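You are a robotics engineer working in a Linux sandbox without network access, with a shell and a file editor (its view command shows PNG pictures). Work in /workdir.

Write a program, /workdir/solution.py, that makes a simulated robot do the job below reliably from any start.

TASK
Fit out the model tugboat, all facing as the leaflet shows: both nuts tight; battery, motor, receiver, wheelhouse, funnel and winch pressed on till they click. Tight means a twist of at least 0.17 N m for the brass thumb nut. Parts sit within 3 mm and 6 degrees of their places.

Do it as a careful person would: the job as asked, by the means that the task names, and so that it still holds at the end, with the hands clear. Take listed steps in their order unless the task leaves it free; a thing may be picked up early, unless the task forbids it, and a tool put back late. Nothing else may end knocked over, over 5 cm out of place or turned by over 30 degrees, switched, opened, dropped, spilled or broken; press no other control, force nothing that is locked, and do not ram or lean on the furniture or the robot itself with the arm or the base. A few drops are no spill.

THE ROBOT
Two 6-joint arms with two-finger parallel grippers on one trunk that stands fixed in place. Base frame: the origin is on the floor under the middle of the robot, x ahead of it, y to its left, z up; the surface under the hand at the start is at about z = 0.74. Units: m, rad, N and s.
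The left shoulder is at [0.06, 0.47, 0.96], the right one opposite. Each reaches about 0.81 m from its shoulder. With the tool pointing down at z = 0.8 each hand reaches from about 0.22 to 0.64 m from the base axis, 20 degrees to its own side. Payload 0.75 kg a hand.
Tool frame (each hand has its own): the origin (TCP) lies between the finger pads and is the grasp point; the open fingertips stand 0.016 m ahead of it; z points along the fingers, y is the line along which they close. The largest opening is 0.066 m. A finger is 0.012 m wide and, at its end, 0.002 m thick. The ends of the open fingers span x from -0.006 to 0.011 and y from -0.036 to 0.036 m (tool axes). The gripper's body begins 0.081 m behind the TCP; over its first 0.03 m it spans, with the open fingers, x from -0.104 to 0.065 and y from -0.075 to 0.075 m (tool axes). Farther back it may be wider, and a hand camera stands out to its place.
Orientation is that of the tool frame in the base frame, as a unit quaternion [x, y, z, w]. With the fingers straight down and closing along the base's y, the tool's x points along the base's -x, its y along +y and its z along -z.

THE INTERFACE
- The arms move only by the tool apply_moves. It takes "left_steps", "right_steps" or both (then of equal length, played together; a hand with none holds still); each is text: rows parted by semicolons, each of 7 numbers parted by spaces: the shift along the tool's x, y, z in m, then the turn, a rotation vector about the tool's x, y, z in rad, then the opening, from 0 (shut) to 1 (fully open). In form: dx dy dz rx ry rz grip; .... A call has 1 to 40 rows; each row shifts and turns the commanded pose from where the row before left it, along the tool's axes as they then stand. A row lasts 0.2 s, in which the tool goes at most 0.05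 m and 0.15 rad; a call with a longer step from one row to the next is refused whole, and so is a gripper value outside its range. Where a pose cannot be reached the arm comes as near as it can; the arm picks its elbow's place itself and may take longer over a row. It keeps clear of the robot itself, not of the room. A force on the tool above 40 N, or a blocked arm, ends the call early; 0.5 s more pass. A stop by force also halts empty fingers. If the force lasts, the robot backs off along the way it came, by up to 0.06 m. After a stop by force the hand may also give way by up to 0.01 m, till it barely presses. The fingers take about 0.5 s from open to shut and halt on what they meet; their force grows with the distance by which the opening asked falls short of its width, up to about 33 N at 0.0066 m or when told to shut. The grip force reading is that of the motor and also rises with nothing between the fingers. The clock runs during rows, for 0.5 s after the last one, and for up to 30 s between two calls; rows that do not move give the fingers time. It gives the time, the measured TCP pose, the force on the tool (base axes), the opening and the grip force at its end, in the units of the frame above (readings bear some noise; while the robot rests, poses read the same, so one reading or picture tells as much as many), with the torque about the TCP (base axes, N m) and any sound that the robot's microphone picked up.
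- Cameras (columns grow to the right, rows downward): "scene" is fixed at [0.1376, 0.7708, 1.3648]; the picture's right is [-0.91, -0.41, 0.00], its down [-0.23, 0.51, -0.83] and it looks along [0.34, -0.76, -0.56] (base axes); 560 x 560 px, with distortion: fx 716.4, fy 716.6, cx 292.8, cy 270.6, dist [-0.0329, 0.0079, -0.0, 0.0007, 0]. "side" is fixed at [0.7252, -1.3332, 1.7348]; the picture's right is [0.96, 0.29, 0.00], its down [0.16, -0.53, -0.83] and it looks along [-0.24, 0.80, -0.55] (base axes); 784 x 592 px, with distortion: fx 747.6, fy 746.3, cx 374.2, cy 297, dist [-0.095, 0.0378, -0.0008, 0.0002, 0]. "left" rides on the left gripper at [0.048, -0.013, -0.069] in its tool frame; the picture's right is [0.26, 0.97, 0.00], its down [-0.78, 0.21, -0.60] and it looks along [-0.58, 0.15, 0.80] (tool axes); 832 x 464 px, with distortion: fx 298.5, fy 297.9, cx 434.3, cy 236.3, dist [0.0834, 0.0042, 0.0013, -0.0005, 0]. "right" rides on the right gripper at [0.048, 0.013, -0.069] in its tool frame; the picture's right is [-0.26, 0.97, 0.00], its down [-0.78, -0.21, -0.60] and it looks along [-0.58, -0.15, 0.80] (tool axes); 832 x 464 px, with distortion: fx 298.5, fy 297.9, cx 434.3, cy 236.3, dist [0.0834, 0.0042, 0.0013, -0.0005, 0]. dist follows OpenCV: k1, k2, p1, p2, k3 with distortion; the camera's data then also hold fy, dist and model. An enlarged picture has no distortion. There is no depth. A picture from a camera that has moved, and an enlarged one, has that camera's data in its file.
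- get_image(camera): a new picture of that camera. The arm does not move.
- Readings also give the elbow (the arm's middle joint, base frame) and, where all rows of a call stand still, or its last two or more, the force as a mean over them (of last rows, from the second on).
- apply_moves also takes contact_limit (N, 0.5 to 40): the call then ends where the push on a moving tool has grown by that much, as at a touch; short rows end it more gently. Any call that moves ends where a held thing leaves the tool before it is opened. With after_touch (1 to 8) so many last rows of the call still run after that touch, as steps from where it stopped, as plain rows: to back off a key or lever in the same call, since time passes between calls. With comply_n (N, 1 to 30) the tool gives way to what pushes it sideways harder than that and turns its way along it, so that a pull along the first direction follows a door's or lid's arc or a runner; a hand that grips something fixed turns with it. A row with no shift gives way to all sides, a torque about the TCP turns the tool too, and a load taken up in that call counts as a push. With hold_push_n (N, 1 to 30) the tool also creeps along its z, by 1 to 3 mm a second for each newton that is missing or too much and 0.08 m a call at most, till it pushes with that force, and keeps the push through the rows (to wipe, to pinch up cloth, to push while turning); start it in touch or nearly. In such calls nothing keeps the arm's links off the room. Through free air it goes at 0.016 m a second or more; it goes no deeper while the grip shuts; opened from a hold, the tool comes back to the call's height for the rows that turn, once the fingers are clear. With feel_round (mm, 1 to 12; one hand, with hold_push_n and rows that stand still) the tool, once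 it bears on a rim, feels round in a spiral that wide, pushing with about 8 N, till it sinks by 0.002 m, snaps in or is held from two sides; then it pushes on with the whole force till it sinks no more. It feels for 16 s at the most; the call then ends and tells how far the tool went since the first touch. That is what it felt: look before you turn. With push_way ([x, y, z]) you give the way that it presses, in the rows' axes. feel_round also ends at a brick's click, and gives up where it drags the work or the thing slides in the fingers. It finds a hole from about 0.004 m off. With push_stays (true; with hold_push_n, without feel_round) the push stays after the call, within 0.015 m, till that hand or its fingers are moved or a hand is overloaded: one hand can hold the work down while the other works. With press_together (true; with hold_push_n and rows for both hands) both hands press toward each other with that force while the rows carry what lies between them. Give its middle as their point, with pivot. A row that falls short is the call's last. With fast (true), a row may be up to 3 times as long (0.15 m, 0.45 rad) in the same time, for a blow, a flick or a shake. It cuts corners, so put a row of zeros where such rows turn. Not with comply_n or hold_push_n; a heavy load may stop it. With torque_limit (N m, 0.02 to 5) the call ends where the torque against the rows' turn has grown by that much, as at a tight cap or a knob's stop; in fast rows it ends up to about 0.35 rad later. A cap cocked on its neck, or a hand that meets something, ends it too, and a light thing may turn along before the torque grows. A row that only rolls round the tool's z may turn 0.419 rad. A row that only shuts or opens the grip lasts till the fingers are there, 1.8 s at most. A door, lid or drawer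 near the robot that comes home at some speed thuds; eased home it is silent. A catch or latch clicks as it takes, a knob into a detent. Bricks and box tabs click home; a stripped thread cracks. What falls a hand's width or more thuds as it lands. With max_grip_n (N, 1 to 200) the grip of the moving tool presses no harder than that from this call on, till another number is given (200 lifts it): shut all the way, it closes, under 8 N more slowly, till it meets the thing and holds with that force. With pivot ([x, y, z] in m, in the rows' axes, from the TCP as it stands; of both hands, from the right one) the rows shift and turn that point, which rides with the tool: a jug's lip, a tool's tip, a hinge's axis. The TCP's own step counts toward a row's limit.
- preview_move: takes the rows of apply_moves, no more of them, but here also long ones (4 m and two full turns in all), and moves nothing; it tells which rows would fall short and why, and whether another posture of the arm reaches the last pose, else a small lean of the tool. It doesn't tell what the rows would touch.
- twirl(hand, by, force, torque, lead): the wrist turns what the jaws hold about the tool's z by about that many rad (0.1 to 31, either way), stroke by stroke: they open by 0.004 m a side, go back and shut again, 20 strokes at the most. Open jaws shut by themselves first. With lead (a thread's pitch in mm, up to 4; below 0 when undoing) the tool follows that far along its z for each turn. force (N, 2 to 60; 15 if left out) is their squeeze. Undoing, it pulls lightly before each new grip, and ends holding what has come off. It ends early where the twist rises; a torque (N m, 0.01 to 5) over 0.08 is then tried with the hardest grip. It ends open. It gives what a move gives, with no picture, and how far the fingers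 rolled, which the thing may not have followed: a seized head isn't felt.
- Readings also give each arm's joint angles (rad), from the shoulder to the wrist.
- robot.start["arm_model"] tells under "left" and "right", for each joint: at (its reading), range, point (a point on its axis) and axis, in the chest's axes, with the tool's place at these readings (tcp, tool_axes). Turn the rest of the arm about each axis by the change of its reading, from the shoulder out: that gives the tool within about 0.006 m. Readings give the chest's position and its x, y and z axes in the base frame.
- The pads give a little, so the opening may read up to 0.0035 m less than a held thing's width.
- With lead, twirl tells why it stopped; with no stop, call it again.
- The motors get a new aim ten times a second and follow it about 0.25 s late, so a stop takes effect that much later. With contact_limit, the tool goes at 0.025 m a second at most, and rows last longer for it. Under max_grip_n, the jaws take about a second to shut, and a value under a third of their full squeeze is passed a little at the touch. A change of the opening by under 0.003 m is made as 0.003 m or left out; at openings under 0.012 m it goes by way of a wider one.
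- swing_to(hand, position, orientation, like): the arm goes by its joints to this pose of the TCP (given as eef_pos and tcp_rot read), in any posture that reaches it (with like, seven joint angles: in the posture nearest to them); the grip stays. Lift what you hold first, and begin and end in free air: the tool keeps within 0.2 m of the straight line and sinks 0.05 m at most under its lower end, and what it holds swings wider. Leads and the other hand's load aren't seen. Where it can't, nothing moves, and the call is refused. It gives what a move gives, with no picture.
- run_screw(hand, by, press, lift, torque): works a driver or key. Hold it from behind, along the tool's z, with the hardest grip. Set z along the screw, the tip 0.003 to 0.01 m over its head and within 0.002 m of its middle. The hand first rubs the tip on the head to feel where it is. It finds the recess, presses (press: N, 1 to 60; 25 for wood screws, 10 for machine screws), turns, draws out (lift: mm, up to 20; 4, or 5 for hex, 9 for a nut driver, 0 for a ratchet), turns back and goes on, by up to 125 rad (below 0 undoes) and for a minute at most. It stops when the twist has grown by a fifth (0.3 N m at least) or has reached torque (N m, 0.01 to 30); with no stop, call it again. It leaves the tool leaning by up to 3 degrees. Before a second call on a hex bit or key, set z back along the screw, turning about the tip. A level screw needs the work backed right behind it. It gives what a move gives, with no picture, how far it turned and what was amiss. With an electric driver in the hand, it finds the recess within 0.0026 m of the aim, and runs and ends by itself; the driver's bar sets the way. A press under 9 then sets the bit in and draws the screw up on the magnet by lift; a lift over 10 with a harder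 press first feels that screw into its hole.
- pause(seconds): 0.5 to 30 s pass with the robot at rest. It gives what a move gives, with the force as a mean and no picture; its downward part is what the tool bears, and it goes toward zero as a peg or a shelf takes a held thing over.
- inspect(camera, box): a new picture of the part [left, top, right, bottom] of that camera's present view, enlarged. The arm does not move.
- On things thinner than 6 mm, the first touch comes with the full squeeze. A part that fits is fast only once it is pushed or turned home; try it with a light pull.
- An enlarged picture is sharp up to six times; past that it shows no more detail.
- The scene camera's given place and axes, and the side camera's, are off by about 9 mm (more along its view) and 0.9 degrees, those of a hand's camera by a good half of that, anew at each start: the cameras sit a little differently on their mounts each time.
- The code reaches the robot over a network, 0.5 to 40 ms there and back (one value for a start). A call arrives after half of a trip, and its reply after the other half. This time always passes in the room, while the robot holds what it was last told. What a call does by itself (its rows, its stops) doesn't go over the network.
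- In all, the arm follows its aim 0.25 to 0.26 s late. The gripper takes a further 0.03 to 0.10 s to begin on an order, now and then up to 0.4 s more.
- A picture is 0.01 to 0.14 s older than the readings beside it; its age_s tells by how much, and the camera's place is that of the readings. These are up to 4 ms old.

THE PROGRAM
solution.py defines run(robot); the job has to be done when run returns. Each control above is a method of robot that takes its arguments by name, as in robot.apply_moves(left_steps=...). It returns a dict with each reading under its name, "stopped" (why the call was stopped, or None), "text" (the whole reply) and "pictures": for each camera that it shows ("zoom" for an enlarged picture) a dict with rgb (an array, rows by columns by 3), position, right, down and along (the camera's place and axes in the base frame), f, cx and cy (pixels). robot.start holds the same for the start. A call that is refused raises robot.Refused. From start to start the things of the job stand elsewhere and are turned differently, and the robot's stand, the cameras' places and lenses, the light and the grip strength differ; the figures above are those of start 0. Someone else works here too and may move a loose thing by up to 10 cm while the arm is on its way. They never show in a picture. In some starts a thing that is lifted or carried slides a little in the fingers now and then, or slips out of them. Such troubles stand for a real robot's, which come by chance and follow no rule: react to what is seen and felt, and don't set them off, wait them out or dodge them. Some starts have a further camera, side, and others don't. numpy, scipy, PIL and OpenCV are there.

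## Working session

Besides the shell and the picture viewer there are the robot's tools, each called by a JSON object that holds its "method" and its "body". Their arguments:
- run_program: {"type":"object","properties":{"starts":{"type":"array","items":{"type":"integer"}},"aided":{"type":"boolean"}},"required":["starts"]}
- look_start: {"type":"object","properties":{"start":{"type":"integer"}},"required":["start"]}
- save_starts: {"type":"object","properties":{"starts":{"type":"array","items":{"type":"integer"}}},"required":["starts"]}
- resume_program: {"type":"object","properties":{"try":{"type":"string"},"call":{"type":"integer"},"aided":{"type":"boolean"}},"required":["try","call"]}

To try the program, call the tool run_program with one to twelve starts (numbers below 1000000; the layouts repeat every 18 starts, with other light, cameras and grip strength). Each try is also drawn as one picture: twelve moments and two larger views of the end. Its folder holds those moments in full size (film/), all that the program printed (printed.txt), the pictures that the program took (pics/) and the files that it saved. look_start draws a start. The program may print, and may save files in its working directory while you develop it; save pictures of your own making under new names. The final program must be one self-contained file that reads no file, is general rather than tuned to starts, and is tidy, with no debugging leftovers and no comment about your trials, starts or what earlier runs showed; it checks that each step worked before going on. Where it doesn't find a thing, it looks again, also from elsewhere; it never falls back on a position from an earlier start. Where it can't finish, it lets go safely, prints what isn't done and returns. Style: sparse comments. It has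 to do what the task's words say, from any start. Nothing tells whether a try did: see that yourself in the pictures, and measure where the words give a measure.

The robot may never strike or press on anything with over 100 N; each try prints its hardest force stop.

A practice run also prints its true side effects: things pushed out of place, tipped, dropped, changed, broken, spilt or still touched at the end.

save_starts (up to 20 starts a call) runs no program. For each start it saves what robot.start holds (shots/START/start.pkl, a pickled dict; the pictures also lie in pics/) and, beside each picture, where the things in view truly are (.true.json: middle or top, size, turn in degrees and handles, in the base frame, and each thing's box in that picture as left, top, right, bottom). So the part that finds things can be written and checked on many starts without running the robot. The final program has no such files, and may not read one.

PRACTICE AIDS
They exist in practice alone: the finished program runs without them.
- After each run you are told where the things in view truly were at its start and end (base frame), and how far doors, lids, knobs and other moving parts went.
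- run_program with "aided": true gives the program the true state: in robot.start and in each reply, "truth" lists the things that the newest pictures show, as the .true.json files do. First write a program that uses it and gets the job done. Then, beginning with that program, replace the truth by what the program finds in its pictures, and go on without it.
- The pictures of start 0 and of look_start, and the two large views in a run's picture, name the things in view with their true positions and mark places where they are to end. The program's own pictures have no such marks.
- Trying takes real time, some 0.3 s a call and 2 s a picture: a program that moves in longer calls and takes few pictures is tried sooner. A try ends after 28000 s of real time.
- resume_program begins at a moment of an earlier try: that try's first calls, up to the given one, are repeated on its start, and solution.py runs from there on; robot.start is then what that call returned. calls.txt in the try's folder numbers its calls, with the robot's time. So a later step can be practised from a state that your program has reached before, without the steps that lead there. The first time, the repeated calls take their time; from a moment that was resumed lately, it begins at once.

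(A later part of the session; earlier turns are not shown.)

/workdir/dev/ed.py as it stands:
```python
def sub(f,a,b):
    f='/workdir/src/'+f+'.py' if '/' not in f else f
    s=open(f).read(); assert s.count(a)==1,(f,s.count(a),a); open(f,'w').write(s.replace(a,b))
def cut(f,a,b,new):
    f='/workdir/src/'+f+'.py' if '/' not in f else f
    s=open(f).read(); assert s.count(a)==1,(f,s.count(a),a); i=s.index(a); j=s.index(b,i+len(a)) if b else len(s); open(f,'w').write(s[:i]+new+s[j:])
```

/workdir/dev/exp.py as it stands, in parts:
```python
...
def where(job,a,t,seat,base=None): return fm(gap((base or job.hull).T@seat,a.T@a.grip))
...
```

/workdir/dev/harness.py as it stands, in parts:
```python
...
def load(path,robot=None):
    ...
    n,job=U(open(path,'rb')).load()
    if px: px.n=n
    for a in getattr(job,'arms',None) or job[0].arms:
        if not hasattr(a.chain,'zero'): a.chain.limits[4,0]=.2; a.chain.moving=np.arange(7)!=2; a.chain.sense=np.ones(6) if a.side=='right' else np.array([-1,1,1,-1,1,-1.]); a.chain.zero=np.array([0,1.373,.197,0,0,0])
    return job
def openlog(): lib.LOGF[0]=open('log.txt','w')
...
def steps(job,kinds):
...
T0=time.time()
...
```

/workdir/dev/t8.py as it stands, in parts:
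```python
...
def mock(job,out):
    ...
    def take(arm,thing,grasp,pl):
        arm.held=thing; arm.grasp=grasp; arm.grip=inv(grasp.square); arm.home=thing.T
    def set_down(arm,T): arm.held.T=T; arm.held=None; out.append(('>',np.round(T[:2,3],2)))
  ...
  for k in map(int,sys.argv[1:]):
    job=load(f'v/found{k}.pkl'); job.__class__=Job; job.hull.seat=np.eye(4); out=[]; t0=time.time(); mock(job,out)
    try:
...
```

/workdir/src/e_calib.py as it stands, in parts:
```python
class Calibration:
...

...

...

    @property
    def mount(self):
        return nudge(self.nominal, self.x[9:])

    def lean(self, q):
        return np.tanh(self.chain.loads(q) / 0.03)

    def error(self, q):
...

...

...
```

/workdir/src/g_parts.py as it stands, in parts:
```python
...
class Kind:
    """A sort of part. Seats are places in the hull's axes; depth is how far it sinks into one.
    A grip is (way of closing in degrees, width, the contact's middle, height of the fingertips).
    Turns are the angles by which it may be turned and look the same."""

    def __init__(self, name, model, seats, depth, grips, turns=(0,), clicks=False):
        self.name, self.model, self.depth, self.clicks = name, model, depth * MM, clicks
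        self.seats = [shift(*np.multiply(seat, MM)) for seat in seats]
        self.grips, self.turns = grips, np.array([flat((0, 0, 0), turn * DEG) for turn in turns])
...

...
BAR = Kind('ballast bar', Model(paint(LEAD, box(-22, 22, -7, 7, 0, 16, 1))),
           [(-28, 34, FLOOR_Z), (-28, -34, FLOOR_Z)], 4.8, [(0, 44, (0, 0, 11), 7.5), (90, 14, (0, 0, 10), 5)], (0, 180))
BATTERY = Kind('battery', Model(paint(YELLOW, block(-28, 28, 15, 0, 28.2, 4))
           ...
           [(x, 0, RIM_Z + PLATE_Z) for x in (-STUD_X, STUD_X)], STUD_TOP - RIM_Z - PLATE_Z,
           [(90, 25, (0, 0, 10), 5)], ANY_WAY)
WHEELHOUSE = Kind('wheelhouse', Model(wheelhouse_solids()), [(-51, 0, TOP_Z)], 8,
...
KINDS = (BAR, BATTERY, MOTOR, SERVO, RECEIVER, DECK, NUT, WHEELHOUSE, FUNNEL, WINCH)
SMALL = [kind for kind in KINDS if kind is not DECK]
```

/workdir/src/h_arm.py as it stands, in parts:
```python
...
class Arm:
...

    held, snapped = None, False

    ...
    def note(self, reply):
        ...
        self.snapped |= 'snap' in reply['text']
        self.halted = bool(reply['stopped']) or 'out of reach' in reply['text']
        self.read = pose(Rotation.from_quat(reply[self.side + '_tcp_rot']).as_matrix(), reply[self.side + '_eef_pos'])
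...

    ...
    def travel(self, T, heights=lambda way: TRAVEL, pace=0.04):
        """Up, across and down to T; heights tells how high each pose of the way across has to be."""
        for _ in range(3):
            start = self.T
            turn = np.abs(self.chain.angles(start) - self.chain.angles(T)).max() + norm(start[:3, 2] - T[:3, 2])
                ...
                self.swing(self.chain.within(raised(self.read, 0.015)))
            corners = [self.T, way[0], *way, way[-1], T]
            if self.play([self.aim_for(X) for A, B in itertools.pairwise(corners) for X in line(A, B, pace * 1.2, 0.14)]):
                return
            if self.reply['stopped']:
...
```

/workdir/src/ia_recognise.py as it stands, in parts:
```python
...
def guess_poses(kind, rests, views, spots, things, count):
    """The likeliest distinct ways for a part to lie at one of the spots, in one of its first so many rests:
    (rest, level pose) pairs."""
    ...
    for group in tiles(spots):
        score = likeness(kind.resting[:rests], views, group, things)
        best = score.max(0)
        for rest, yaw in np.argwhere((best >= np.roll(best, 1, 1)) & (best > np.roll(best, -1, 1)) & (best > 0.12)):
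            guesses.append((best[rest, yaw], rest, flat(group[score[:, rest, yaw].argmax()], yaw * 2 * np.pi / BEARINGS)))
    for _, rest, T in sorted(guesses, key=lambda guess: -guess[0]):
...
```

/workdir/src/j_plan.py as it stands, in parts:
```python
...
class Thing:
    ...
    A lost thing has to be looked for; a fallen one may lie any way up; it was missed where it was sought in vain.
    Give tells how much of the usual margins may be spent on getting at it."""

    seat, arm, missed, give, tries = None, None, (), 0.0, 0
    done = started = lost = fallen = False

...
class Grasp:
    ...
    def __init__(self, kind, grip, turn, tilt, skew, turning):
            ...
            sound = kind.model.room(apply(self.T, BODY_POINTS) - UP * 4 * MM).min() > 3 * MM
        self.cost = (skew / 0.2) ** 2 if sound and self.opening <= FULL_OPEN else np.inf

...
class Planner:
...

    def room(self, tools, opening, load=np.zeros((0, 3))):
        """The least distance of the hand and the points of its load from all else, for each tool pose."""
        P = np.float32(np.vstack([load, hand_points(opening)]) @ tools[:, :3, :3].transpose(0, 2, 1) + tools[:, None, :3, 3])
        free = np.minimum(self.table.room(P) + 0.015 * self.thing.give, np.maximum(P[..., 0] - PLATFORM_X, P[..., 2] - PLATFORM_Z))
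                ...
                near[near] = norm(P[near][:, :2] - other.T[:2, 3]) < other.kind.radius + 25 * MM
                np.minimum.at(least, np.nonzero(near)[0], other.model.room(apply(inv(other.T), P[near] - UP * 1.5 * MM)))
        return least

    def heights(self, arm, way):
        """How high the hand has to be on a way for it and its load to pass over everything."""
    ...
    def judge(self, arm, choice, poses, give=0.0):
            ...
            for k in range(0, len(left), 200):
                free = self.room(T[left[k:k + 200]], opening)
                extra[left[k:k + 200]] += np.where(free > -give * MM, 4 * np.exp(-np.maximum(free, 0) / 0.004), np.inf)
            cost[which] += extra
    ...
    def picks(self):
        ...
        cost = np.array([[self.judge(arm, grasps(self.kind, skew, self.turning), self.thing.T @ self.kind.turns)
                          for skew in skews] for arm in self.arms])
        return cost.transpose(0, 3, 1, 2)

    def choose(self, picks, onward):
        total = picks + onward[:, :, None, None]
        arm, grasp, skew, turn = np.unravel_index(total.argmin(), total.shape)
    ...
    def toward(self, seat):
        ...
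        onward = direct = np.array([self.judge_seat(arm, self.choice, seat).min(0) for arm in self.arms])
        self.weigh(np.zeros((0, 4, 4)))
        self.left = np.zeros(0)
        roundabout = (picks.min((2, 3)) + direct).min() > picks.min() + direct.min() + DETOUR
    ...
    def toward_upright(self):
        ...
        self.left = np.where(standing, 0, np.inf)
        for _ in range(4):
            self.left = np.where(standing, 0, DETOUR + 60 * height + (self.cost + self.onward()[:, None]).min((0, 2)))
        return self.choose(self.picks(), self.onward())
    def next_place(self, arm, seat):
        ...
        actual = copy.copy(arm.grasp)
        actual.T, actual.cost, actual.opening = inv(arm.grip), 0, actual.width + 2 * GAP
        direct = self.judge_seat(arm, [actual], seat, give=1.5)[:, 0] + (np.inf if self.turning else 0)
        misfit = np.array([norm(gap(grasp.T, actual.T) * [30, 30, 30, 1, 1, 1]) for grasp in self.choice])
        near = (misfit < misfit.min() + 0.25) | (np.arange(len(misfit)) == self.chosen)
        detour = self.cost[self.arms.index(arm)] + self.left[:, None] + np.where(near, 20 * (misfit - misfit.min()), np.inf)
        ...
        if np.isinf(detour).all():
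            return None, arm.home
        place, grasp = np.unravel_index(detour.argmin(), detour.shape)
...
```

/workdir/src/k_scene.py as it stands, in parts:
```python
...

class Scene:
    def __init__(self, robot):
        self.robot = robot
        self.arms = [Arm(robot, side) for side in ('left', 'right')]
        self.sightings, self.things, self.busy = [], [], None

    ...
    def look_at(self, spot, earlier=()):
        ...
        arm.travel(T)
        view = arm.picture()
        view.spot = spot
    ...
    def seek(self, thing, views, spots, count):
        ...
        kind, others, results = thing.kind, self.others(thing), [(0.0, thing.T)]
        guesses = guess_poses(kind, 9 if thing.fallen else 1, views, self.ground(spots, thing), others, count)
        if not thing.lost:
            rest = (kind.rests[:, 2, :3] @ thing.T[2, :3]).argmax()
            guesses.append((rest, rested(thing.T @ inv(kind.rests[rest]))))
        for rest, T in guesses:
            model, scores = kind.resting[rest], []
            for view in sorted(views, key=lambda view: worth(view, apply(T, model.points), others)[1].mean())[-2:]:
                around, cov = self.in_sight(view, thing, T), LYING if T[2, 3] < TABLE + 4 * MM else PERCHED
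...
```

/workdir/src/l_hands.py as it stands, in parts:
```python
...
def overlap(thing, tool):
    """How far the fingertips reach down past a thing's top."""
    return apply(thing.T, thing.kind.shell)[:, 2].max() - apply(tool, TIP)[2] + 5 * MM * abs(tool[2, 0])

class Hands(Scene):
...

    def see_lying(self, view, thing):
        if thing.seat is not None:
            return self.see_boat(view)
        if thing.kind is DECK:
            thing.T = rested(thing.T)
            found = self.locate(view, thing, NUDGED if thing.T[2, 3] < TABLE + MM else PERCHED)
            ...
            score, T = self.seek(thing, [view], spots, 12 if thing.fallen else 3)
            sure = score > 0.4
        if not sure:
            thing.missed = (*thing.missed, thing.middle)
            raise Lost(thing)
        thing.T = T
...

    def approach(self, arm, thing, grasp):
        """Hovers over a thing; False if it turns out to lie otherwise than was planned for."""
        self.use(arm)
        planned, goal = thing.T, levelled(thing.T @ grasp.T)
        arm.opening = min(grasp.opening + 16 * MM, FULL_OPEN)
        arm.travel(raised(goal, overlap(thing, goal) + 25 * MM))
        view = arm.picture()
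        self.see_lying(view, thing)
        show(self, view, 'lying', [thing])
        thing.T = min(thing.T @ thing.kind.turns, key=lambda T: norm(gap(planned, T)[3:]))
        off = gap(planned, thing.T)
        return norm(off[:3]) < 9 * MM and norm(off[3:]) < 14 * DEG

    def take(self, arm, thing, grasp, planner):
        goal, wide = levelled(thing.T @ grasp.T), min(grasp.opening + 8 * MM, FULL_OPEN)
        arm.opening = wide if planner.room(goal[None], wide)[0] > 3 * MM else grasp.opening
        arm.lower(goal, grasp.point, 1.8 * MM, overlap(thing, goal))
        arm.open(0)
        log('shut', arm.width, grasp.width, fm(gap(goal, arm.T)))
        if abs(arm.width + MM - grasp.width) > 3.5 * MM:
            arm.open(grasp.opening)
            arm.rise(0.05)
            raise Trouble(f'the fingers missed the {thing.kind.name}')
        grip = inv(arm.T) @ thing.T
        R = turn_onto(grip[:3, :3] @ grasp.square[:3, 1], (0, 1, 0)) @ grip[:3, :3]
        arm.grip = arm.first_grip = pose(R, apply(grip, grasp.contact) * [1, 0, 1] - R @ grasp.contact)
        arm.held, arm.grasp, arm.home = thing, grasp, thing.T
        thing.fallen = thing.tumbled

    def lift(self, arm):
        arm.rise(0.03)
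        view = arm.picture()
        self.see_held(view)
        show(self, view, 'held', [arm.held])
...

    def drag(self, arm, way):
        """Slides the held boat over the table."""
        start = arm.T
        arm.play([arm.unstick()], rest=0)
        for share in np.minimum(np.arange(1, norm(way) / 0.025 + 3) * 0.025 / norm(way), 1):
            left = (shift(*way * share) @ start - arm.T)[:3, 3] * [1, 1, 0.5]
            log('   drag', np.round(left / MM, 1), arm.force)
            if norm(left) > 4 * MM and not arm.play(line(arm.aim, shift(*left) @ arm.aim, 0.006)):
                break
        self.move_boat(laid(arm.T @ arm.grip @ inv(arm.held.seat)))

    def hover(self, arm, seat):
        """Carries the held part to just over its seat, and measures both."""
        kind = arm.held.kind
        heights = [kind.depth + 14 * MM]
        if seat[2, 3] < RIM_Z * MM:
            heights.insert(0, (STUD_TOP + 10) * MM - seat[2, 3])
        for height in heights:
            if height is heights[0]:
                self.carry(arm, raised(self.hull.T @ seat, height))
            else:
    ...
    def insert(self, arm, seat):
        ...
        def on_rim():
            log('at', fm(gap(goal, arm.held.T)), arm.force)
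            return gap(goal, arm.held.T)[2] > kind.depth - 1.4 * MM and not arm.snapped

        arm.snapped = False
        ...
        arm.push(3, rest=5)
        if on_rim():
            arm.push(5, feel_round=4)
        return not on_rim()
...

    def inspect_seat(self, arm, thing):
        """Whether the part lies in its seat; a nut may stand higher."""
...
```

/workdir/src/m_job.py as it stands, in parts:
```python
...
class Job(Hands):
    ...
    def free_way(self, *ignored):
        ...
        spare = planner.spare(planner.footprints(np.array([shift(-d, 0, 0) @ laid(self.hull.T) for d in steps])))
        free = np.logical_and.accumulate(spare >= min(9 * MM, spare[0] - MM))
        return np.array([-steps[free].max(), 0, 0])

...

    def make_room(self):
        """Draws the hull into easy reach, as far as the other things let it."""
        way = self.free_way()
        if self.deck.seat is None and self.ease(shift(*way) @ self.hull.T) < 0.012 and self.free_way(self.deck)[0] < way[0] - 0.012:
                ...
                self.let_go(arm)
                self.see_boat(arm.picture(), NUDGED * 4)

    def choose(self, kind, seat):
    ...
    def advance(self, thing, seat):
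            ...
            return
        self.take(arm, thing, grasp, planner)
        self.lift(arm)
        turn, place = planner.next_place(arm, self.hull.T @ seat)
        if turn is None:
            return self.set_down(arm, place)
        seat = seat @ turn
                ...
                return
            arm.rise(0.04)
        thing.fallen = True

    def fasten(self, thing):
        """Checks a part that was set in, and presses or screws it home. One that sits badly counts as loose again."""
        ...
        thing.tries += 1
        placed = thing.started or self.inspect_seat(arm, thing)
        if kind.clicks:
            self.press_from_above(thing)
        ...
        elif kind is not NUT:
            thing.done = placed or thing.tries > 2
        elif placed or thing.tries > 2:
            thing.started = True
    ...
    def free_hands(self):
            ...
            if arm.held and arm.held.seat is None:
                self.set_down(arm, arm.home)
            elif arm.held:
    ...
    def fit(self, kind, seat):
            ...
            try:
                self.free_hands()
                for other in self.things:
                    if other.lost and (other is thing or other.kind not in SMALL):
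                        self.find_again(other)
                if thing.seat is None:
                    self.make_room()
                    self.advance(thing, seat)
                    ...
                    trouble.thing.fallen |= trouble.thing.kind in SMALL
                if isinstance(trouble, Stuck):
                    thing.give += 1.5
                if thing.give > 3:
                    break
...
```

```bash
cd /workdir && cp -r src bak_src_039 && cat > dev/e1.py <<'EOF'
from ed import *
# parts
sub('g_parts','''    """A sort of part. Seats are places in the hull's axes; depth is how far it sinks into one.
''','''    """A sort of part. Seats are places in the hull's axes; depth is how far it sinks into one,
    and perch how much of that is left to press or screw once it is set in.
''')
sub('g_parts','turns=(0,), clicks=False):\n        self.name, self.model, self.depth, self.clicks = name, model, depth * MM, clicks\n',
 'turns=(0,), clicks=False, perch=0):\n        self.name, self.model, self.clicks = name, model, clicks\n        self.depth, self.perch = depth * MM, max(perch, clicks) * MM\n')
sub('g_parts','[(90, 25, (0, 0, 10), 5)], ANY_WAY)','[(90, 25, (0, 0, 10), 5)], ANY_WAY, perch=7)')
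sub('g_parts','(0, 44, (0, 0, 11), 7.5)','(0, 44, (0, 0, 11), 8)')
# arm
sub('h_arm','held, snapped = None, False','held, snapped, jolted = None, False, False')
sub('h_arm',"        self.halted = bool","        self.jolted |= 'passed its limit' in str(reply['stopped'])\n        self.halted = bool")
sub('h_arm','''            corners = [self.T, way[0], *way, way[-1], T]
            if self.play([self.aim_for(X) for A, B in itertools.pairwise(corners) for X in line(A, B, pace * 1.2, 0.14)]):
''','''            near = raised(T, min(way[-1, 2, 3] - T[2, 3], 0.06))
            poses = [X for A, B in itertools.pairwise([self.T, *way]) for X in line(A, B, pace * 1.2, 0.14)]
            if self.play([self.aim_for(X) for X in poses + line(way[-1], near, 0.022) + line(near, T, 0.013)]):
''')
# recognise
sub('ia_recognise','in one of its first so many rests:','in one of the given rests:')
sub('ia_recognise','likeness(kind.resting[:rests], views','likeness([kind.resting[rest] for rest in rests], views')
sub('ia_recognise','''        for rest, yaw in np.argwhere((best >= np.roll(best, 1, 1)) & (best > np.roll(best, -1, 1)) & (best > 0.12)):
            guesses.append((best[rest, yaw], rest, flat(group[score[:, rest, yaw].argmax()], yaw''','''        for k, yaw in np.argwhere((best >= np.roll(best, 1, 1)) & (best > np.roll(best, -1, 1)) & (best > 0.12)):
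            guesses.append((best[k, yaw], rests[k], flat(group[score[:, k, yaw].argmax()], yaw''')
sub('k_scene','''        guesses = guess_poses(kind, 9 if thing.fallen else 1, views, self.ground(spots, thing), others, count)
        if not thing.lost:
            rest = (kind.rests[:, 2, :3] @ thing.T[2, :3]).argmax()
''','''        rest = (kind.rests[:, 2, :3] @ thing.T[2, :3]).argmax()
        rests = [k for k in range(len(kind.rests)) if (kind, k) != (BAR, ON_SIDE)] if thing.fallen else [rest]
        guesses = guess_poses(kind, rests, views, self.ground(spots, thing), others, count)
        if not thing.lost:
''')
sub('g_parts',"SMALL = [kind for kind in KINDS if kind is not DECK]\n","SMALL = [kind for kind in KINDS if kind is not DECK]\nON_SIDE = np.abs(BAR.rests[:, 2, 1]).argmax()\n")
# planner
sub('j_plan','''    Give tells how much of the usual margins may be spent on getting at it."""

    seat, arm, missed, give, tries = None, None, (), 0.0, 0
''','''    Give tells how much of the usual margins may be spent on getting at it; shunned are the grasps that went wrong."""

    seat, arm, missed, shunned, give, tries = None, None, (), (), 0.0, 0
''')
sub('j_plan','''    @property
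    def middle(self):''','''    @property
    def ungauged(self):
        """Only the fingers can tell whether a fallen bar lies on its foot or on its side."""
        return self.kind is BAR and self.fallen and not self.tumbled

    @property
    def middle(self):''')
sub('j_plan','''        self.cost = (skew / 0.2) ** 2 if''','''        self.cost = (skew / (0.2 if width < 42 else 0.1)) ** 2 if''')
sub('j_plan','def room(self, tools, opening, load=np.zeros((0, 3))):','def room(self, tools, opening, load=np.zeros((0, 3)), give=0.0):')
sub('j_plan','P[near] - UP * 1.5 * MM)))','P[near] - UP * (1.5 - give / 2) * MM)))')
sub('j_plan','''                free = self.room(T[left[k:k + 200]], opening)
                extra[left[k:k + 200]] += np.where(free > -give * MM, 4 * np.exp(-np.maximum(free, 0) / 0.004), np.inf)''',
'''                free = self.room(T[left[k:k + 200]], opening - give * MM, give=give)
                extra[left[k:k + 200]] += np.where(free > 0, 4 * np.exp(-np.abs(free) / 0.004), np.inf)''')
sub('j_plan','''                          for skew in skews] for arm in self.arms])
''','''                          for skew in skews] for arm in self.arms])
        tools = (self.thing.T @ self.kind.turns)[:, None] @ np.array([grasp.T for grasp in self.choice])
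        for arm, tool in self.thing.shunned:
            cost[self.arms.index(arm)] += 2 * np.exp(-((tools - tool)[..., :3, :3] ** 2).sum((2, 3)) / 0.16)
''')
sub('j_plan','''        self.weigh(np.zeros((0, 4, 4)))
''','''        if self.thing.ungauged:
            onward = direct = np.tile([0 if grasp.width < 0.02 else np.inf for grasp in self.choice], (2, 1))
        self.weigh(np.zeros((0, 4, 4)))
''')
sub('j_plan','''        actual.T, actual.cost, actual.opening = inv(arm.grip), 0, actual.width + 2 * GAP
        direct = self.judge_seat(arm, [actual], seat, give=1.5)[:, 0] + (np.inf if self.turning else 0)
        misfit = np.array([norm(gap(grasp.T, actual.T) * [30, 30, 30, 1, 1, 1]) for grasp in self.choice])
''','''        actual.T, actual.cost, actual.opening = inv(arm.grip), 0, actual.width + 1.5 * GAP
        misfit = np.array([norm(gap(grasp.T, actual.T) * [30, 30, 30, 1, 1, 1]) for grasp in self.choice])
        unfit = self.turning or self.thing.ungauged or misfit.min() > 0.25
        direct = self.judge_seat(arm, [actual], seat, give=1.5)[:, 0] + (np.inf if unfit else 0)
''')
sub('j_plan','return None, arm.home','return None, self.thing.home')
# hands
cut('l_hands','    def approach(self','        view = arm.picture()','''    def approach(self, arm, thing, grasp):
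        """Hovers over a thing; False if it turns out to lie otherwise than was planned for."""
        self.use(arm)
        planned, goal = thing.T, levelled(thing.T @ grasp.T)
        self.attempt = thing, (arm, goal)
        over, lifts = raised(goal, overlap(thing, goal) + 25 * MM), np.arange(0, 0.1, 0.01)
        arm.opening = min(grasp.opening + 16 * MM, FULL_OPEN)
        tight = self.planner(thing).room(np.array([raised(over, lift) for lift in lifts]), arm.opening) < 8 * MM
        extra = (lifts[tight] + 0.01).max(initial=0)
        arm.travel(raised(over, extra))
        if extra:
            arm.opening = grasp.opening
            arm.lower(over, grasp.point, 2 * MM, extra)
''')
cut('l_hands','        arm.lower(goal, grasp.point, 1.8','        grip = inv(arm.T) @ thing.T','''        arm.lower(goal, grasp.point, 1.8 * MM, overlap(thing, goal))
        if (goal - arm.T)[2, 3] > 2 * MM:
            arm.rise(0.01)
            arm.lower(goal, grasp.point, 1.8 * MM)
        there = norm(((goal - arm.T) @ grasp.point)[:3, 3]) < 8 * MM
        if there:
            arm.open(0)
        log('shut', arm.width, grasp.width, fm(gap(goal, arm.T)))
        if not there or abs(arm.width + MM - grasp.width) > 3.5 * MM:
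            empty = arm.width < 3 * MM and thing.kind in SMALL
            arm.open(grasp.opening)
            arm.rise(0.05)
            if empty:
                thing.missed += (thing.middle,)
                raise Lost(thing)
            raise Trouble(f'the fingers missed the {thing.kind.name}')
''')
sub('l_hands','''        arm.held, arm.grasp, arm.home = thing, grasp, thing.T
        thing.fallen = thing.tumbled
''','''        arm.held, arm.grasp = thing, grasp
        thing.fallen = thing.tumbled or thing.ungauged
        if thing.kind is not DECK or thing.T[2, 3] < TABLE + 0.01:
            thing.home = thing.T

    def gauge(self, arm):
        """Tells by its width how the bar in the fingers lies."""
        bar, broad_side_up = arm.held, arm.width > 14.2 * MM
        self.let_go(arm)
        bar.T, bar.fallen = bar.T @ BAR.rests[ON_SIDE * broad_side_up], False
''')
sub('l_hands','''            sure = score > 0.4
        if not sure:
            thing.missed = (*thing.missed, thing.middle)
''','''            sure = score > (0.5 if thing.fallen else 0.4)
        if not sure:
            thing.missed += (thing.middle,)
''')
cut('l_hands','    def drag(self','    def hover','''    def drag(self, arm, way):
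        """Slides the boat over the table, easing the hull's weight or bearing down on the loose-lying deck."""
        start, by_deck = arm.T, arm.held is self.deck
        if not by_deck:
            arm.play([arm.unstick()], rest=0)
        for share in np.minimum(np.arange(1, norm(way) / 0.025 + 3) * 0.025 / norm(way), 1):
            left = (shift(*way * share) @ start - arm.T)[:3, 3] * [1, 1, 0.5]
            log('   drag', np.round(left / MM, 1), arm.force)
            if norm(left) > 4 * MM:
                aims = line(arm.aim, shift(*left) @ arm.aim, 0.006)
                arm.push(3, aims) if by_deck else arm.play(aims)
                if arm.halted:
                    break
        T = laid(arm.T @ arm.grip @ inv(arm.held.seat))
        for thing in self.things:
            if thing.middle[2] > TABLE + FLOOR_Z * MM:
                thing.T = T @ inv(self.hull.T) @ thing.T
        self.move_boat(T)

''')
sub('l_hands','''            return gap(goal, arm.held.T)[2] > kind.depth - 1.4 * MM and not arm.snapped
''','''            return gap(goal, arm.held.T)[2] > kind.perch + min((kind.depth - kind.perch) / 2, 4 * MM) and not arm.snapped
''')
sub('l_hands','''        if on_rim():
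            arm.push(5''','''        if on_rim() or arm.held.tries:
            arm.push(5''')
cut('l_hands','    def inspect_seat',None,'''    def inspect_seat(self, view, thing):
        """Whether the part lies as one that is set in should."""
        if thing.kind is not DECK:
            self.see_boat(view)
        seat = thing.T = raised(self.hull.T @ thing.seat, thing.kind.perch)
        snug, free = (self.locate(view, thing, cov) for cov in (STILL / 4, SEATED))
        thing.T = camera(view) @ free.T
        show(self, view, 'seated', [thing, self.hull])
        off = gap(seat, thing.T)
        near = norm(off[:3]) < 3 * MM and norm(off[3:]) < 6 * DEG
        return free.support > 0.25 and (near or snug.support > free.support - 0.05)
''')
sub('l_hands','''    def see_lying(self''','''    def see_after_knock(self):
        self.see_boat(self.look_at(raised(self.hull.T, RIM_Z * MM)[:3, 3]), NUDGED * 4)
        if self.deck.seat is None:
            self.see_lying(self.look_at(self.deck.middle), self.deck)

    def see_lying(self''')
sub('k_scene','self.sightings, self.things, self.busy = [], [], None','self.sightings, self.things = [], []')
sub('k_scene','class Scene:\n','class Scene:\n    busy = attempt = None\n\n')
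# job
sub('m_job','spare >= min(9 * MM, spare[0] - MM))\n        return np.array([-steps[free].max(), 0, 0])','spare >= np.clip(spare[0] - MM, MM, 9 * MM))\n        return np.array([-steps[free].max(initial=0), 0, 0])')
sub('m_job','''    def make_room(self):
        """Draws the hull into easy reach, as far as the other things let it."""
''','''    def make_room(self, thing):
        """Draws the hull into easy reach, as far as the other things let it."""
        if self.ease(self.hull.T) > 0.012 and (self.hull.done or self.deck.done) and not thing.give:
            return
''')
sub('m_job','''                self.see_boat(arm.picture(), NUDGED * 4)
''','''                self.hull.done = True
                self.see_boat(arm.picture(), NUDGED * 4)
''')
sub('m_job','        if thing.kind is DECK:\n            self.use(arm)','        if thing.kind is DECK and thing.T[2, 3] < TABLE + 0.01:\n            self.use(arm)')
sub('m_job','''        self.take(arm, thing, grasp, planner)
        self.lift(arm)
        turn''','''        self.take(arm, thing, grasp, planner)
        if thing.ungauged and grasp.width < 0.02 and not grasp.cost:
            return self.gauge(arm)
        self.lift(arm)
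        turn''')
sub('m_job','        for _ in range(4):\n            self.hover','        for _ in range(3):\n            self.hover')
sub('m_job','''            arm.rise(0.04)
        thing.fallen = True
''','''            arm.rise(0.04)
        thing.fallen = True
        raise Trouble('it does not go in')
''')
sub('m_job','self.inspect_seat(arm, thing)\n','self.inspect_seat(arm.picture(), thing)\n')
sub('m_job','thing.done = placed or thing.tries > 2\n','thing.done = placed or self.inspect_seat(self.look_at(thing.middle), thing) or thing.tries > 2\n')
sub('m_job','self.set_down(arm, arm.home)','self.set_down(arm, arm.held.home)')
sub('m_job','''                self.free_hands()
                for other in self.things:
''','''                self.attempt = None
                self.free_hands()
                if any(arm.jolted for arm in self.arms):
                    self.arms[0].jolted = self.arms[1].jolted = False
                    self.see_after_knock()
                for other in self.things:
''')
sub('m_job','self.make_room()','self.make_room(thing)')
sub('m_job','''                if isinstance(trouble, Stuck):
                    thing.give += 1.5
''','''                elif isinstance(trouble, Stuck):
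                    thing.give += 1.5
                elif self.attempt:
                    self.attempt[0].shunned += self.attempt[1:]
''')
sub('../dev/x','','') if 0 else 0
sub('/workdir/dev/harness.py',"    if px: px.n=n\n","    if px: px.n=n\n    for t in getattr(job,'things',None) or job[0].things:\n        if not hasattr(t,'home'): t.home=t.T\n")
sub('/workdir/dev/t8.py','arm.home=thing.T','thing.home=thing.T')
EOF
cd dev && python3 e1.py && cd .. && python3 - <<'EOF'
import sys; sys.path.insert(0,'dev')
from t8 import *
import cProfile,pstats
job=load('v/found17.pkl'); job.hull.seat=np.eye(4); out=[]; mock(job,out)
def f():
    for kind in KINDS[:3]:
        for seat in kind.seats: job.fit(kind,seat)
cProfile.run('f()','v/prof'); print(text(out),ON_SIDE,len(BAR.rests)); pstats.Stats('v/prof').sort_stats('tottime').print_stats(12)
EOF
```

```text
decL0 > ROOM-80,16 hulL0 balL30 > balL5 balR15 > balL5 batL40/10 > batL0 motL30/-30(10) > motL0 2 3
Thu Dec 24 15:34:39 2026    v/prof

         2143449 function calls in 41.333 seconds

   Ordered by: internal time
   List reduced from 260 to 12 due to restriction <12>

   ncalls  tottime  percall  cumtime  percall filename:lineno(function)
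     1254   18.419    0.015   37.042    0.030 /workdir/src/j_plan.py:86(room)
   154640    6.935    0.000    6.935    0.000 {method 'reduce' of 'numpy.ufunc' objects}
    21922    3.655    0.000    3.655    0.000 {method 'nonzero' of 'numpy.ndarray' objects}
     1290    2.442    0.002    4.371    0.003 /workdir/src/ia_recognise.py:93(at)
     9771    1.166    0.000    2.590    0.000 /workdir/src/b_model.py:123(room)
    40221    0.941    0.000    0.941    0.000 {method 'astype' of 'numpy.ndarray' objects}
     1290    0.851    0.001    0.851    0.001 {remap}
     3875    0.739    0.000    1.015    0.000 /workdir/src/b_model.py:91(entry)
    17563    0.695    0.000    0.701    0.000 /workdir/src/a_math.py:52(apply)
      640    0.422    0.001    0.684    0.001 /workdir/src/d_chain.py:63(angles)
```

```bash
cd /workdir && cat > dev/e1.py <<'EOF'
from ed import *
cut('j_plan','        P = np.float32(np.vstack([load','    def heights','''        points = np.float32(np.vstack([load, hand_points(opening)]))
        P = points @ np.float32(tools[:, :3, :3].transpose(0, 2, 1)) + np.float32(tools[:, None, :3, 3])
        x, y, z = P.transpose(2, 0, 1).copy()
        free = np.minimum(self.table.room(P) + 0.015 * self.thing.give, np.maximum(x - PLATFORM_X, z - PLATFORM_Z))
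        least = np.minimum(free.min(1), z[:, -len(BODY_POINTS):].min(1) - TABLE - 6 * MM)
        least[z.min(1) < TABLE + MM] = -1
        index, x, y, z = np.arange(z.size), x.ravel(), y.ravel(), z.ravel()
        for other in sorted(self.others, key=lambda other: -other.top):
            index = index[z[index] < other.top + 2 * MM]
            (cx, cy), radius = other.T[:2, 3].tolist(), float(other.kind.radius + 25 * MM)
            near = index[np.abs(y[index] - cy) < radius]
            near = near[np.abs(x[near] - cx) < radius]
            sunk = apply(inv(raised(other.T, (1.5 - give / 2) * MM)), P.reshape(-1, 3)[near])
            np.minimum.at(least, near // len(points), np.float32(other.model.room(sunk)))
        return least

''')
sub('j_plan','''    @property
    def middle(self):''','''    @property
    def top(self):
        return (self.kind.shell @ self.T[2, :3]).max() + self.T[2, 3]

    @property
    def middle(self):''')
sub('l_hands',"apply(thing.T, thing.kind.shell)[:, 2].max() - apply(tool, TIP)[2]","thing.top - apply(tool, TIP)[2]")
EOF
cd dev && python3 e1.py && cd .. && python3 - <<'EOF'
import sys; sys.path.insert(0,'dev')
from t8 import *
import cProfile,pstats
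job=load('v/found17.pkl'); job.hull.seat=np.eye(4); out=[]; mock(job,out)
def f():
    for kind in KINDS[:3]:
        for seat in kind.seats: job.fit(kind,seat)
cProfile.run('f()','v/prof'); print(text(out),len(FINGER_POINTS),len(BODY_POINTS)); pstats.Stats('v/prof').sort_stats('tottime').print_stats(6)
EOF
```

```text
decL0 > ROOM-80,16 hulL0 balL30 > balL5 balR15 > balL5 batL40/10 > batL0 motL30/-30(10) > motL0 309 360
Thu Dec 24 15:35:26 2026    v/prof

         2269113 function calls in 20.162 seconds

   Ordered by: internal time
   List reduced from 263 to 6 due to restriction <6>

   ncalls  tottime  percall  cumtime  percall filename:lineno(function)
     1254    7.167    0.006   15.958    0.013 /workdir/src/j_plan.py:90(room)
     1290    2.502    0.002    4.483    0.003 /workdir/src/ia_recognise.py:93(at)
    15469    1.338    0.000    2.797    0.000 /workdir/src/b_model.py:123(room)
    45919    1.009    0.000    1.009    0.000 {method 'astype' of 'numpy.ndarray' objects}
    23261    0.870    0.000    0.877    0.000 /workdir/src/a_math.py:52(apply)
     1290    0.848    0.001    0.848    0.001 {remap}
```

```bash
cd /workdir && (python3 dev/t8.py 0 1 2 3 4 5 6 7 8 9 10 11 12 13 14 15 16 17 > v/walk.txt 2>&1 &) ; cat > solution.py <<'EOF'
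import sys; sys.path.insert(0,'/workdir/dev')
from harness import *
def run(robot):
    openlog(); job=load('/workdir/runs/038_start14/done_431.pkl',robot)
    try: steps(job,KINDS)
    except Trouble as e: log('GAVE UP',e); print('GAVE UP',e)
    job.withdraw(); log('undone',job.undone(),'t',round(time.time()-T0)); print('undone',job.undone())
EOF
```

```text
(no output)
```

{"method": "resume_program", "body": {"try": "038_start14", "call": 431, "aided": true}}

```text
start 14: the program ran to its end; ended at 1283 s after 155 calls; force stops 0; side effects: none; picture: runs/040_start14/film.png
truly, at the start (base frame, m): open tugboat hull middle [0.518, 0.011, 0.788], turned -90.0 degrees; green tugboat deck middle [0.375, 0.003, 0.754], turned -91.0 degrees; blue rudder servo middle [0.531, -0.267, 0.754], turned 163.0 degrees; ballast bar middle [0.478, -0.22, 0.748], turned -170.0 degrees; ballast bar middle [0.699, -0.249, 0.748], turned -129.0 degrees; yellow battery pack middle [0.43, 0.254, 0.754], turned -150.0 degrees; drive motor middle [0.624, 0.199, 0.755], turned 150.0 degrees; red radio receiver middle [0.578, 0.269, 0.748], turned 24.0 degrees; brass thumb nut middle [0.335, -0.303, 0.748], turned -64.0 degrees; brass thumb nut middle [0.359, -0.219, 0.748], turned -67.0 degrees; white wheelhouse middle [0.312, 0.265, 0.762], turned 146.0 degrees; orange funnel middle [0.611, -0.171, 0.761], turned 27.0 degrees; towing winch middle [0.604, -0.313, 0.753], turned 124.0 degrees; capstan drum middle [0.493, -0.44, 0.778], turned -90.0 degrees
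truly, at the end (base frame, m): open tugboat hull middle [0.355, 0.014, 0.788], turned -84.0 degrees; green tugboat deck middle [0.355, 0.014, 0.836], turned -84.0 degrees; blue rudder servo middle [0.385, -0.083, 0.792], turned -84.0 degrees; ballast bar middle [0.319, 0.034, 0.786], turned -84.0 degrees; ballast bar middle [0.387, 0.041, 0.787], turned -84.0 degrees; yellow battery pack middle [0.352, 0.046, 0.793], turned -84.0 degrees; drive motor middle [0.36, -0.034, 0.793], turned -84.0 degrees; red radio receiver middle [0.347, 0.1, 0.786], turned 96.0 degrees; brass thumb nut middle [0.373, -0.183, 0.748], turned -23.0 degrees; brass thumb nut middle [0.343, 0.134, 0.834], turned 107.0 degrees; white wheelhouse middle [0.312, 0.265, 0.762], turned 146.0 degrees; orange funnel middle [0.602, -0.179, 0.761], turned 21.0 degrees; towing winch middle [0.604, -0.313, 0.753], turned 124.0 degrees; brass crown nut middle [0.363, -0.63, 0.748], turned 90.0 degrees; capstan drum middle [0.493, -0.44, 0.778], turned -90.0 degrees; planked capstan base middle [0.503, -0.6, 0.798], turned -90.0 degrees
GAVE UP the thumb nut could not be fitted: no grasp on the thumb nut leads on
undone ['thumb nut', 'wheelhouse', 'funnel', 'winch']
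```

```bash
cd /workdir; grep -v "^   lower\|^nut\|^locate thumb" runs/040_start14/log.txt | cut -c1-150 | awk 'NR<22 || /=====|plan|STUCK|LOST|TROUB|seek|#|set|onward/' ; cat v/walk.txt
```

```text
===== thumb nut call 431 t 589
room [-0.056  0.     0.   ] -0.01 0.023
plan deck left w 44 tilt 15 skew 0 cost 0.4 0.2
locate deck 0.88 647 [ 0.21  0.27  0.68 -0.03 -0.25  0.  ]
shut 0.0432 0.044 [-0.85  0.16  0.84 -0.51 -0.14 -0.11]
   drag [-25.   0.   0.] [-0.38  0.56  1.83]
   drag [-42.6  -5.2  -0. ] [10.98 -8.94  3.16]
   drag [-21.4 -11.5   0. ] [11.86 -4.14  4.46]
   drag [-7.4 -6.9 -0.2] [12.02  0.69  5.55]
   drag [10.8  4.9 -0. ] [9.35 4.29 4.59]
locate deck 0.85 577 [-0.61  0.18  0.59  0.13 -0.32  0.09]
plan thumb nut right w 25 tilt 20 skew 0 cost 0.3 10.7
seek thumb nut 1.22/0 0.00/0
shut 0.0236 0.025 [-0.37 -0.38 -0.36 -0.04 -0.01 -0.01]
held thumb nut 0.74 59 [ 0.23  0.05  0.04 -0.08  0.03 -0.03] slid 0.71 57 [ 0.05 -0.3   0.5  -1.58  0.71  0.35]
onward inf 10.7 0.01
set [-1.04 -0.33  6.34 -0.67 -0.06 -0.38] [0.29 0.46 5.68]
plan thumb nut left w 25 tilt 5 skew 0 cost 2.3 0.9
seek thumb nut 1.32/0 0.00/1
shut 0.024 0.025 [-1.32 -0.07  0.73 -0.47 -0.6   0.06]
held thumb nut 0.62 71 [-0.37 -0.19  0.07  0.01 -0.07  0.02] slid 0.59 74 [-0.16 -0.09  0.48  0.09 -0.37 -0.15]
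onward 0.9 inf 0.04
  #495 apply_moves {'hold_push_n': 5, 'feel_round': 4} | the left tool went since the first touch: [0.0003, 0.0025, -0.0042] stopped in row 2 (left ha
  #558 apply_moves {'torque_limit': 0.13} | stopped in row 34 (left hand): the torque grew by the amount asked; the commanded pose is now the measured
  #563 apply_moves {'torque_limit': 0.25} | stopped in row 3 (left hand): the torque grew by the amount asked; the commanded pose is now the measured 
===== thumb nut call 565 t 937
plan thumb nut right w 25 tilt 0 skew 0 cost 0.0 0.1
seek thumb nut 0.93/0 0.00/0
onward 0.2 inf 0.04
  #578 apply_moves {} | stopped in row 10 (right hand): the held thing left the tool; the commanded pose is now the measured one
LOST the thumb nut is not where it was
seek thumb nut 1.18/45 1.13/45 1.12/45 1.10/180 1.09/90
STUCK no grasp on the thumb nut leads on
STUCK no grasp on the thumb nut leads on
STUCK no grasp on the thumb nut leads on
0 33 decL0 > ROOM-80,17 hulL5 balR30 > balL40 > balL5 balR5 > balL40 > balL5 batL0 motL15 > motL5 serR5/10 recL0 decL0 thuR0 > thuL0 thuR0 wheL0 funR10 winR5
1 38 ROOM-56,14 hulL0 balR20 > balL25 > balL5 balL30(4) > balL5 batL0 motL5 serR35 > serR0 recL35 > recL0 decL0 thuR15 > thuL0 thuR0 wheL0 funR0 > funL0 winR10
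2 33 decL0 > ROOM-88,12 hulL0 balL20 balR10 > balL5 batL5 motL0 serR0 > serL5 recL20 decL0 ROOM-56,47 decL0 thuR48(5) > thuL0 thuR10 wheL0 funL40 > funL0 winR5 > winL0
3 48 decL0 > ROOM-92,36 hulL0 balR35 > balL5 balR5 > balL5 batL0 motL0 serL40/-10 > serL5 recL40/10 > recL0 decL0 thuR5 > thuL0 thuR5 wheL5 funR10 > funL0 winR10 > winL0
4 42 decL0 > ROOM-100,22 hulL0 balL20 balR10 > balL10 batL0 motL10 serL40/-10 > serL5 recL0 decL0 thuR20 > thuL0 thuR5 wheL0 funR30 > funL0 winR5 > winL0
5 29 decL0 > ROOM-88,13 hulL0 balR25 > balL10 balL40/20(6) > balL5 batL35 > batL0 motL0 serR0 recL10 decL0 thuR0 > thuL0 thuR0 wheL0 funR0 > funL0 winR10
6 37 balR0 > balL5 balR25 > balL5 batL15 motL0 serR20 > serL5 recL5 decL0 thuR5 > thuL0 thuL15 > thuL0 wheL0 funR40 > funL0 winL10
7 21 ROOM-16,18 hulL0 balL25 > balL5 balR5 > balL5 batL0 motL10 serR10 > serL5 recL10 decL0 thuL10 thuR40 > thuL0 wheL0 funL0 winL10
8 51 balR30 > balL5 balR0 > balL10 batL0 motL30/-10(6) > motL0 serR0 > serL5 recL0 decL0 thuR5 > thuL0 thuR15 > thuL0 wheL0 funR42 > funL0 winR10 > winL0
9 21 decR0 > ROOM-88,18 hulR5 balR5 balR5 batL5 motL25 serR5 recL0 decR0 thuR10 > thuL0 thuR0 wheL45/10(4) > wheR5 funR0 winR20
10 37 decL0 > ROOM-72,22 hulL0 balL30 > balL5 balR5 > balL5 batL0 motL0 serL0 recL5 decL0 thuR30 > thuL0 thuR5 wheL0 funR30 > funL0 winR15 > winL0
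11 29 decL0 > ROOM-68,21 hulL5 balR25 balR0 > balL20 batL35 > batL0 motL5 serR5 recL0 decL0 thuR0 > thuL0 thuR0 wheL0 funR10 winL10
12 37 decL0 > ROOM-88,15 hulL5 balR0 > balL20 balR0 > balL30 > balL5 batL0 motL0 serR25 > serR5 recL0 decL0 thuR45 > thuL0 thuR0 wheL5 funR30 > funL0 winR5
13 46 decL0 > ROOM-52,20 hulL0 balL15 balR0 > balL10 batL5 motL0 serR0 > serL5 recL20 > recL0 decL0 thuL35 > thuL0 thuR0 wheL0 funR10 > funL0 winR10 > winL0
14 22 decL10 > ROOM-92,-16 hulL15 balR40 > balL5 balR42 > balL5 batL5 motL20 > motL10 serR5 recL5 decL10 ROOM-56,16 decL15 thuR15 > thuL25 > thuL0 thuR0 wheL0 funR15 winR5
15 30 decL5 > ROOM-88,14 hulL0 balR40 > balL20 balR10 > balL30 > balL5 batL0 motL0 serL10 recL0 decL0 thuR0 > thuL0 thuR0 wheL10 funR5 > funL0 winR10
16 21 decL0 > ROOM-132,5 hulR15 balR35 > balR5 balR5 batL0 motL15 serR5 recL0 decR0 thuR5 > thuL0 thuR0 wheL30 > wheL0 funR5 winR0
17 58 decL0 > ROOM-80,16 hulL0 balL30 > balL5 balR15 > balL5 batL40/10 > batL0 motL30/-30(10) > motL0 serR5 > serL5 recL10/10(4) decL0 thuR10 > thuL0 thuR5 wheL0 funL15 winR15 > winL0
```

```bash
cd /workdir && ls runs/040_start14/pics | tail -12 | tr '\n' ' '; ls runs/040_start14/*.pkl; python3 - <<'EOF'
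import sys; sys.path.insert(0,'dev')
from harness import *
for k in SMALL: print(k.name,[(round(np.degrees(np.arccos(R[2,2]))),np.round(R[2,:2],1).tolist()) for R in k.rests])
fs=sorted(glob.glob('runs/040_start14/pics/*.png'))[-2:]
ims=[cv2.imread(f) for f in fs]
cv2.imwrite('v/a.png',grid(ims,2))
EOF
```

```text
606_left.json 606_left.png 611_left.json 611_left.png 621_right.json 621_right.png 628_right.json 628_right.png 633_right.json 633_right.png 635_right.json 635_right.png runs/040_start14/done_565.pkl
runs/040_start14/over_488.pkl
ballast bar [(0, [0.0, 0.0]), (90, [-1.0, 0.0]), (90, [-0.0, -1.0])]
battery [(0, [0.0, 0.0]), (90, [-1.0, 0.0]), (90, [0.0, -1.0]), (180, [0.0, 0.0]), (90, [1.0, 0.0]), (90, [0.0, 1.0])]
motor [(0, [0.0, 0.0]), (97, [-0.0, -1.0]), (173, [-0.0, -0.1]), (90, [1.0, 0.0]), (97, [-0.0, 1.0])]
servo [(0, [0.0, 0.0]), (90, [-1.0, 0.0]), (82, [-0.0, -1.0]), (153, [0.4, 0.0]), (90, [1.0, 0.0]), (82, [-0.0, 1.0])]
receiver [(0, [0.0, 0.0]), (90, [-1.0, 0.0]), (90, [-0.0, -1.0]), (180, [-0.0, 0.0])]
thumb nut [(0, [0.0, 0.0]), (90, [-1.0, 0.0]), (180, [-0.0, 0.0]), (45, [-0.7, 0.0])]
wheelhouse [(0, [0.0, 0.0]), (86, [-1.0, 0.0]), (85, [-0.0, -1.0]), (162, [-0.3, 0.0]), (85, [1.0, 0.0]), (85, [-0.0, 1.0])]
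funnel [(0, [0.0, 0.0]), (90, [-1.0, 0.0]), (180, [-0.0, 0.0])]
winch [(0, [0.0, 0.0]), (98, [-1.0, 0.0]), (99, [-0.0, -1.0]), (172, [-0.1, 0.0])]
```

View /workdir/v/a.png

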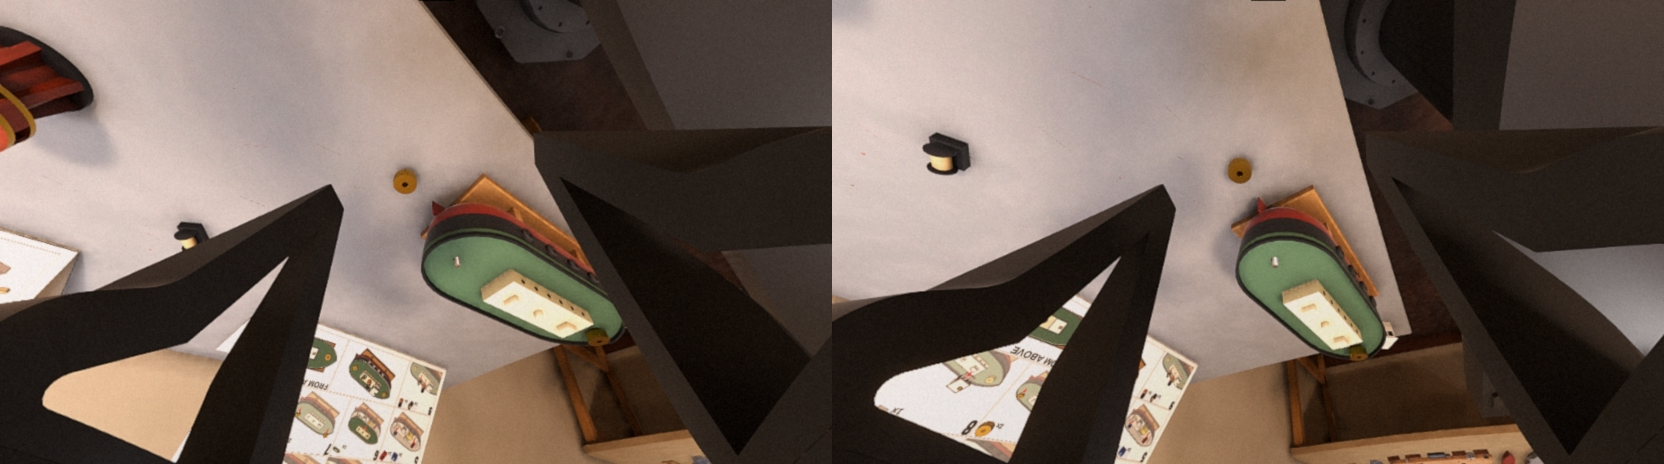

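```bash
cd /workdir && f=$(ls runs/*/pics/*zoom*.json | head -1); echo $f; cat $f | tr -d ' \n' | cut -c1-600; echo; ls $(dirname $f) | head -12 | tr '\n' ' '; cat > dev/t10.py <<'EOF'
from t8 import *
rng=np.random.default_rng(int(sys.argv[1]))
for k in map(int,sys.argv[2:]):
  for kind in SMALL:
    row=[]
    for r in range(1,len(kind.rests)):
        job=load(f'v/found{k}.pkl'); job.hull.seat=np.eye(4); out=[]; mock(job,out); job.make_room(job.deck); job.make_room(job.deck)
        if KINDS.index(kind)>KINDS.index(DECK): job.deck.seat=DECK.seats[0]; job.move_boat(job.hull.T)
        for t in job.things:
            if t.kind in SMALL and KINDS.index(t.kind)<KINDS.index(kind): t.seat=t.kind.seats[0]; job.move_boat(job.hull.T)
        t=job.choose(kind,kind.seats[0]); out.clear()
        for _ in range(200):
            p=np.array([rng.uniform(.25,.56),rng.uniform(-.3,.3),TABLE])
            if job.planner(t).spare((p+circle(UP*.002,kind.size))[None])[0]>.008: break
        t.T=flat(p,rng.uniform(0,7))@kind.rests[r]; t.fallen=not(kind is BAR and r==ON_SIDE); T1=time.time(); n=0; res='ok'
        while t.tumbled and n<7:
            try: job.advance(t,kind.seats[0]); n+=1
            except Stuck:
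                t.give+=1.5; res='give'
                if t.give>3: res='STUCK'; break
        row.append('%d:%s%d(%.0fs)'%(np.degrees(np.arccos(kind.rests[r][2,2])),res,n,time.time()-T1)+('@%.2f,%.2f'%tuple(p[:2]) if res=='STUCK' else ''))
    print(k,kind.name,' '.join(row),flush=True)
EOF
(timeout 560 python3 dev/t10.py 0 14 > v/t10a.txt 2>&1 &); timeout 560 python3 dev/t10.py 1 3 > v/t10b.txt 2>&1; sleep 5; cat v/t10a.txt v/t10b.txt
```

```text
runs/002_start12/pics/001_zoom.json
{"position":[0.1539,-0.6402,1.4918],"right":[0.8865,-0.4627,0.0],"down":[-0.3117,-0.5971,-0.7391],"along":[0.342,0.6553,-0.6736],"f":1275.5,"cx":-11.2,"cy":406.9,"age_s":0.102}

000_left.json 000_left.png 000_right.json 000_right.png 000_scene.json 000_scene.png 000_side.json 000_side.png 001_zoom.json 001_zoom.png 002_zoom.json 002_zoom.png 14 ballast bar 90:ok2(2s) 90:ok1(1s)
14 battery 90:ok2(2s) 89:ok2(2s) 179:ok3(4s) 90:ok2(2s) 89:ok2(2s)
14 motor 97:STUCK0(3s)@0.50,-0.16 172:ok2(2s) 90:STUCK0(2s)@0.55,-0.00 97:STUCK0(3s)@0.54,-0.02
14 servo 90:ok1(1s) 81:ok2(1s) 153:STUCK0(6s)@0.54,-0.14 90:STUCK0(2s)@0.39,0.26 81:ok2(2s)
14 receiver 90:ok2(2s) 90:ok2(2s) 180:ok3(4s)
14 thumb nut 90:ok1(1s) 180:ok2(3s) 45:STUCK0(2s)@0.44,0.28
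14 wheelhouse 85:ok1(1s) 85:ok2(2s) 162:ok2(3s) 85:ok2(2s) 85:ok1(1s)
14 funnel 90:ok1(1s) 180:ok2(2s)
3 ballast bar 90:ok1(1s) 90:ok2(2s)
3 battery 90:ok2(2s) 89:STUCK0(3s)@0.49,0.07 179:ok2(3s) 90:ok2(2s) 89:ok1(1s)
3 motor 97:STUCK0(3s)@0.52,0.23 172:ok3(5s) 90:ok2(2s) 97:STUCK0(3s)@0.45,-0.15
3 servo 90:ok1(1s) 81:ok2(2s) 153:STUCK0(7s)@0.25,-0.14 90:STUCK0(3s)@0.52,0.08 81:ok2(2s)
3 receiver 90:ok1(1s) 90:ok2(2s) 180:ok2(3s)
3 thumb nut 90:ok1(1s) 180:STUCK2(5s)@0.55,0.16 45:STUCK0(2s)@0.49,0.06
3 wheelhouse 85:ok2(3s) 85:ok2(3s) 162:ok2(4s) 85:ok1(1s) 85:ok1(1s)
3 funnel 90:ok2(2s) 180:ok2(2s)
3 winch 97:STUCK0(4s)@0.54,-0.18 98:STUCK0(4s)@0.49,-0.08 172:STUCK0(7s)@0.37,-0.07
```

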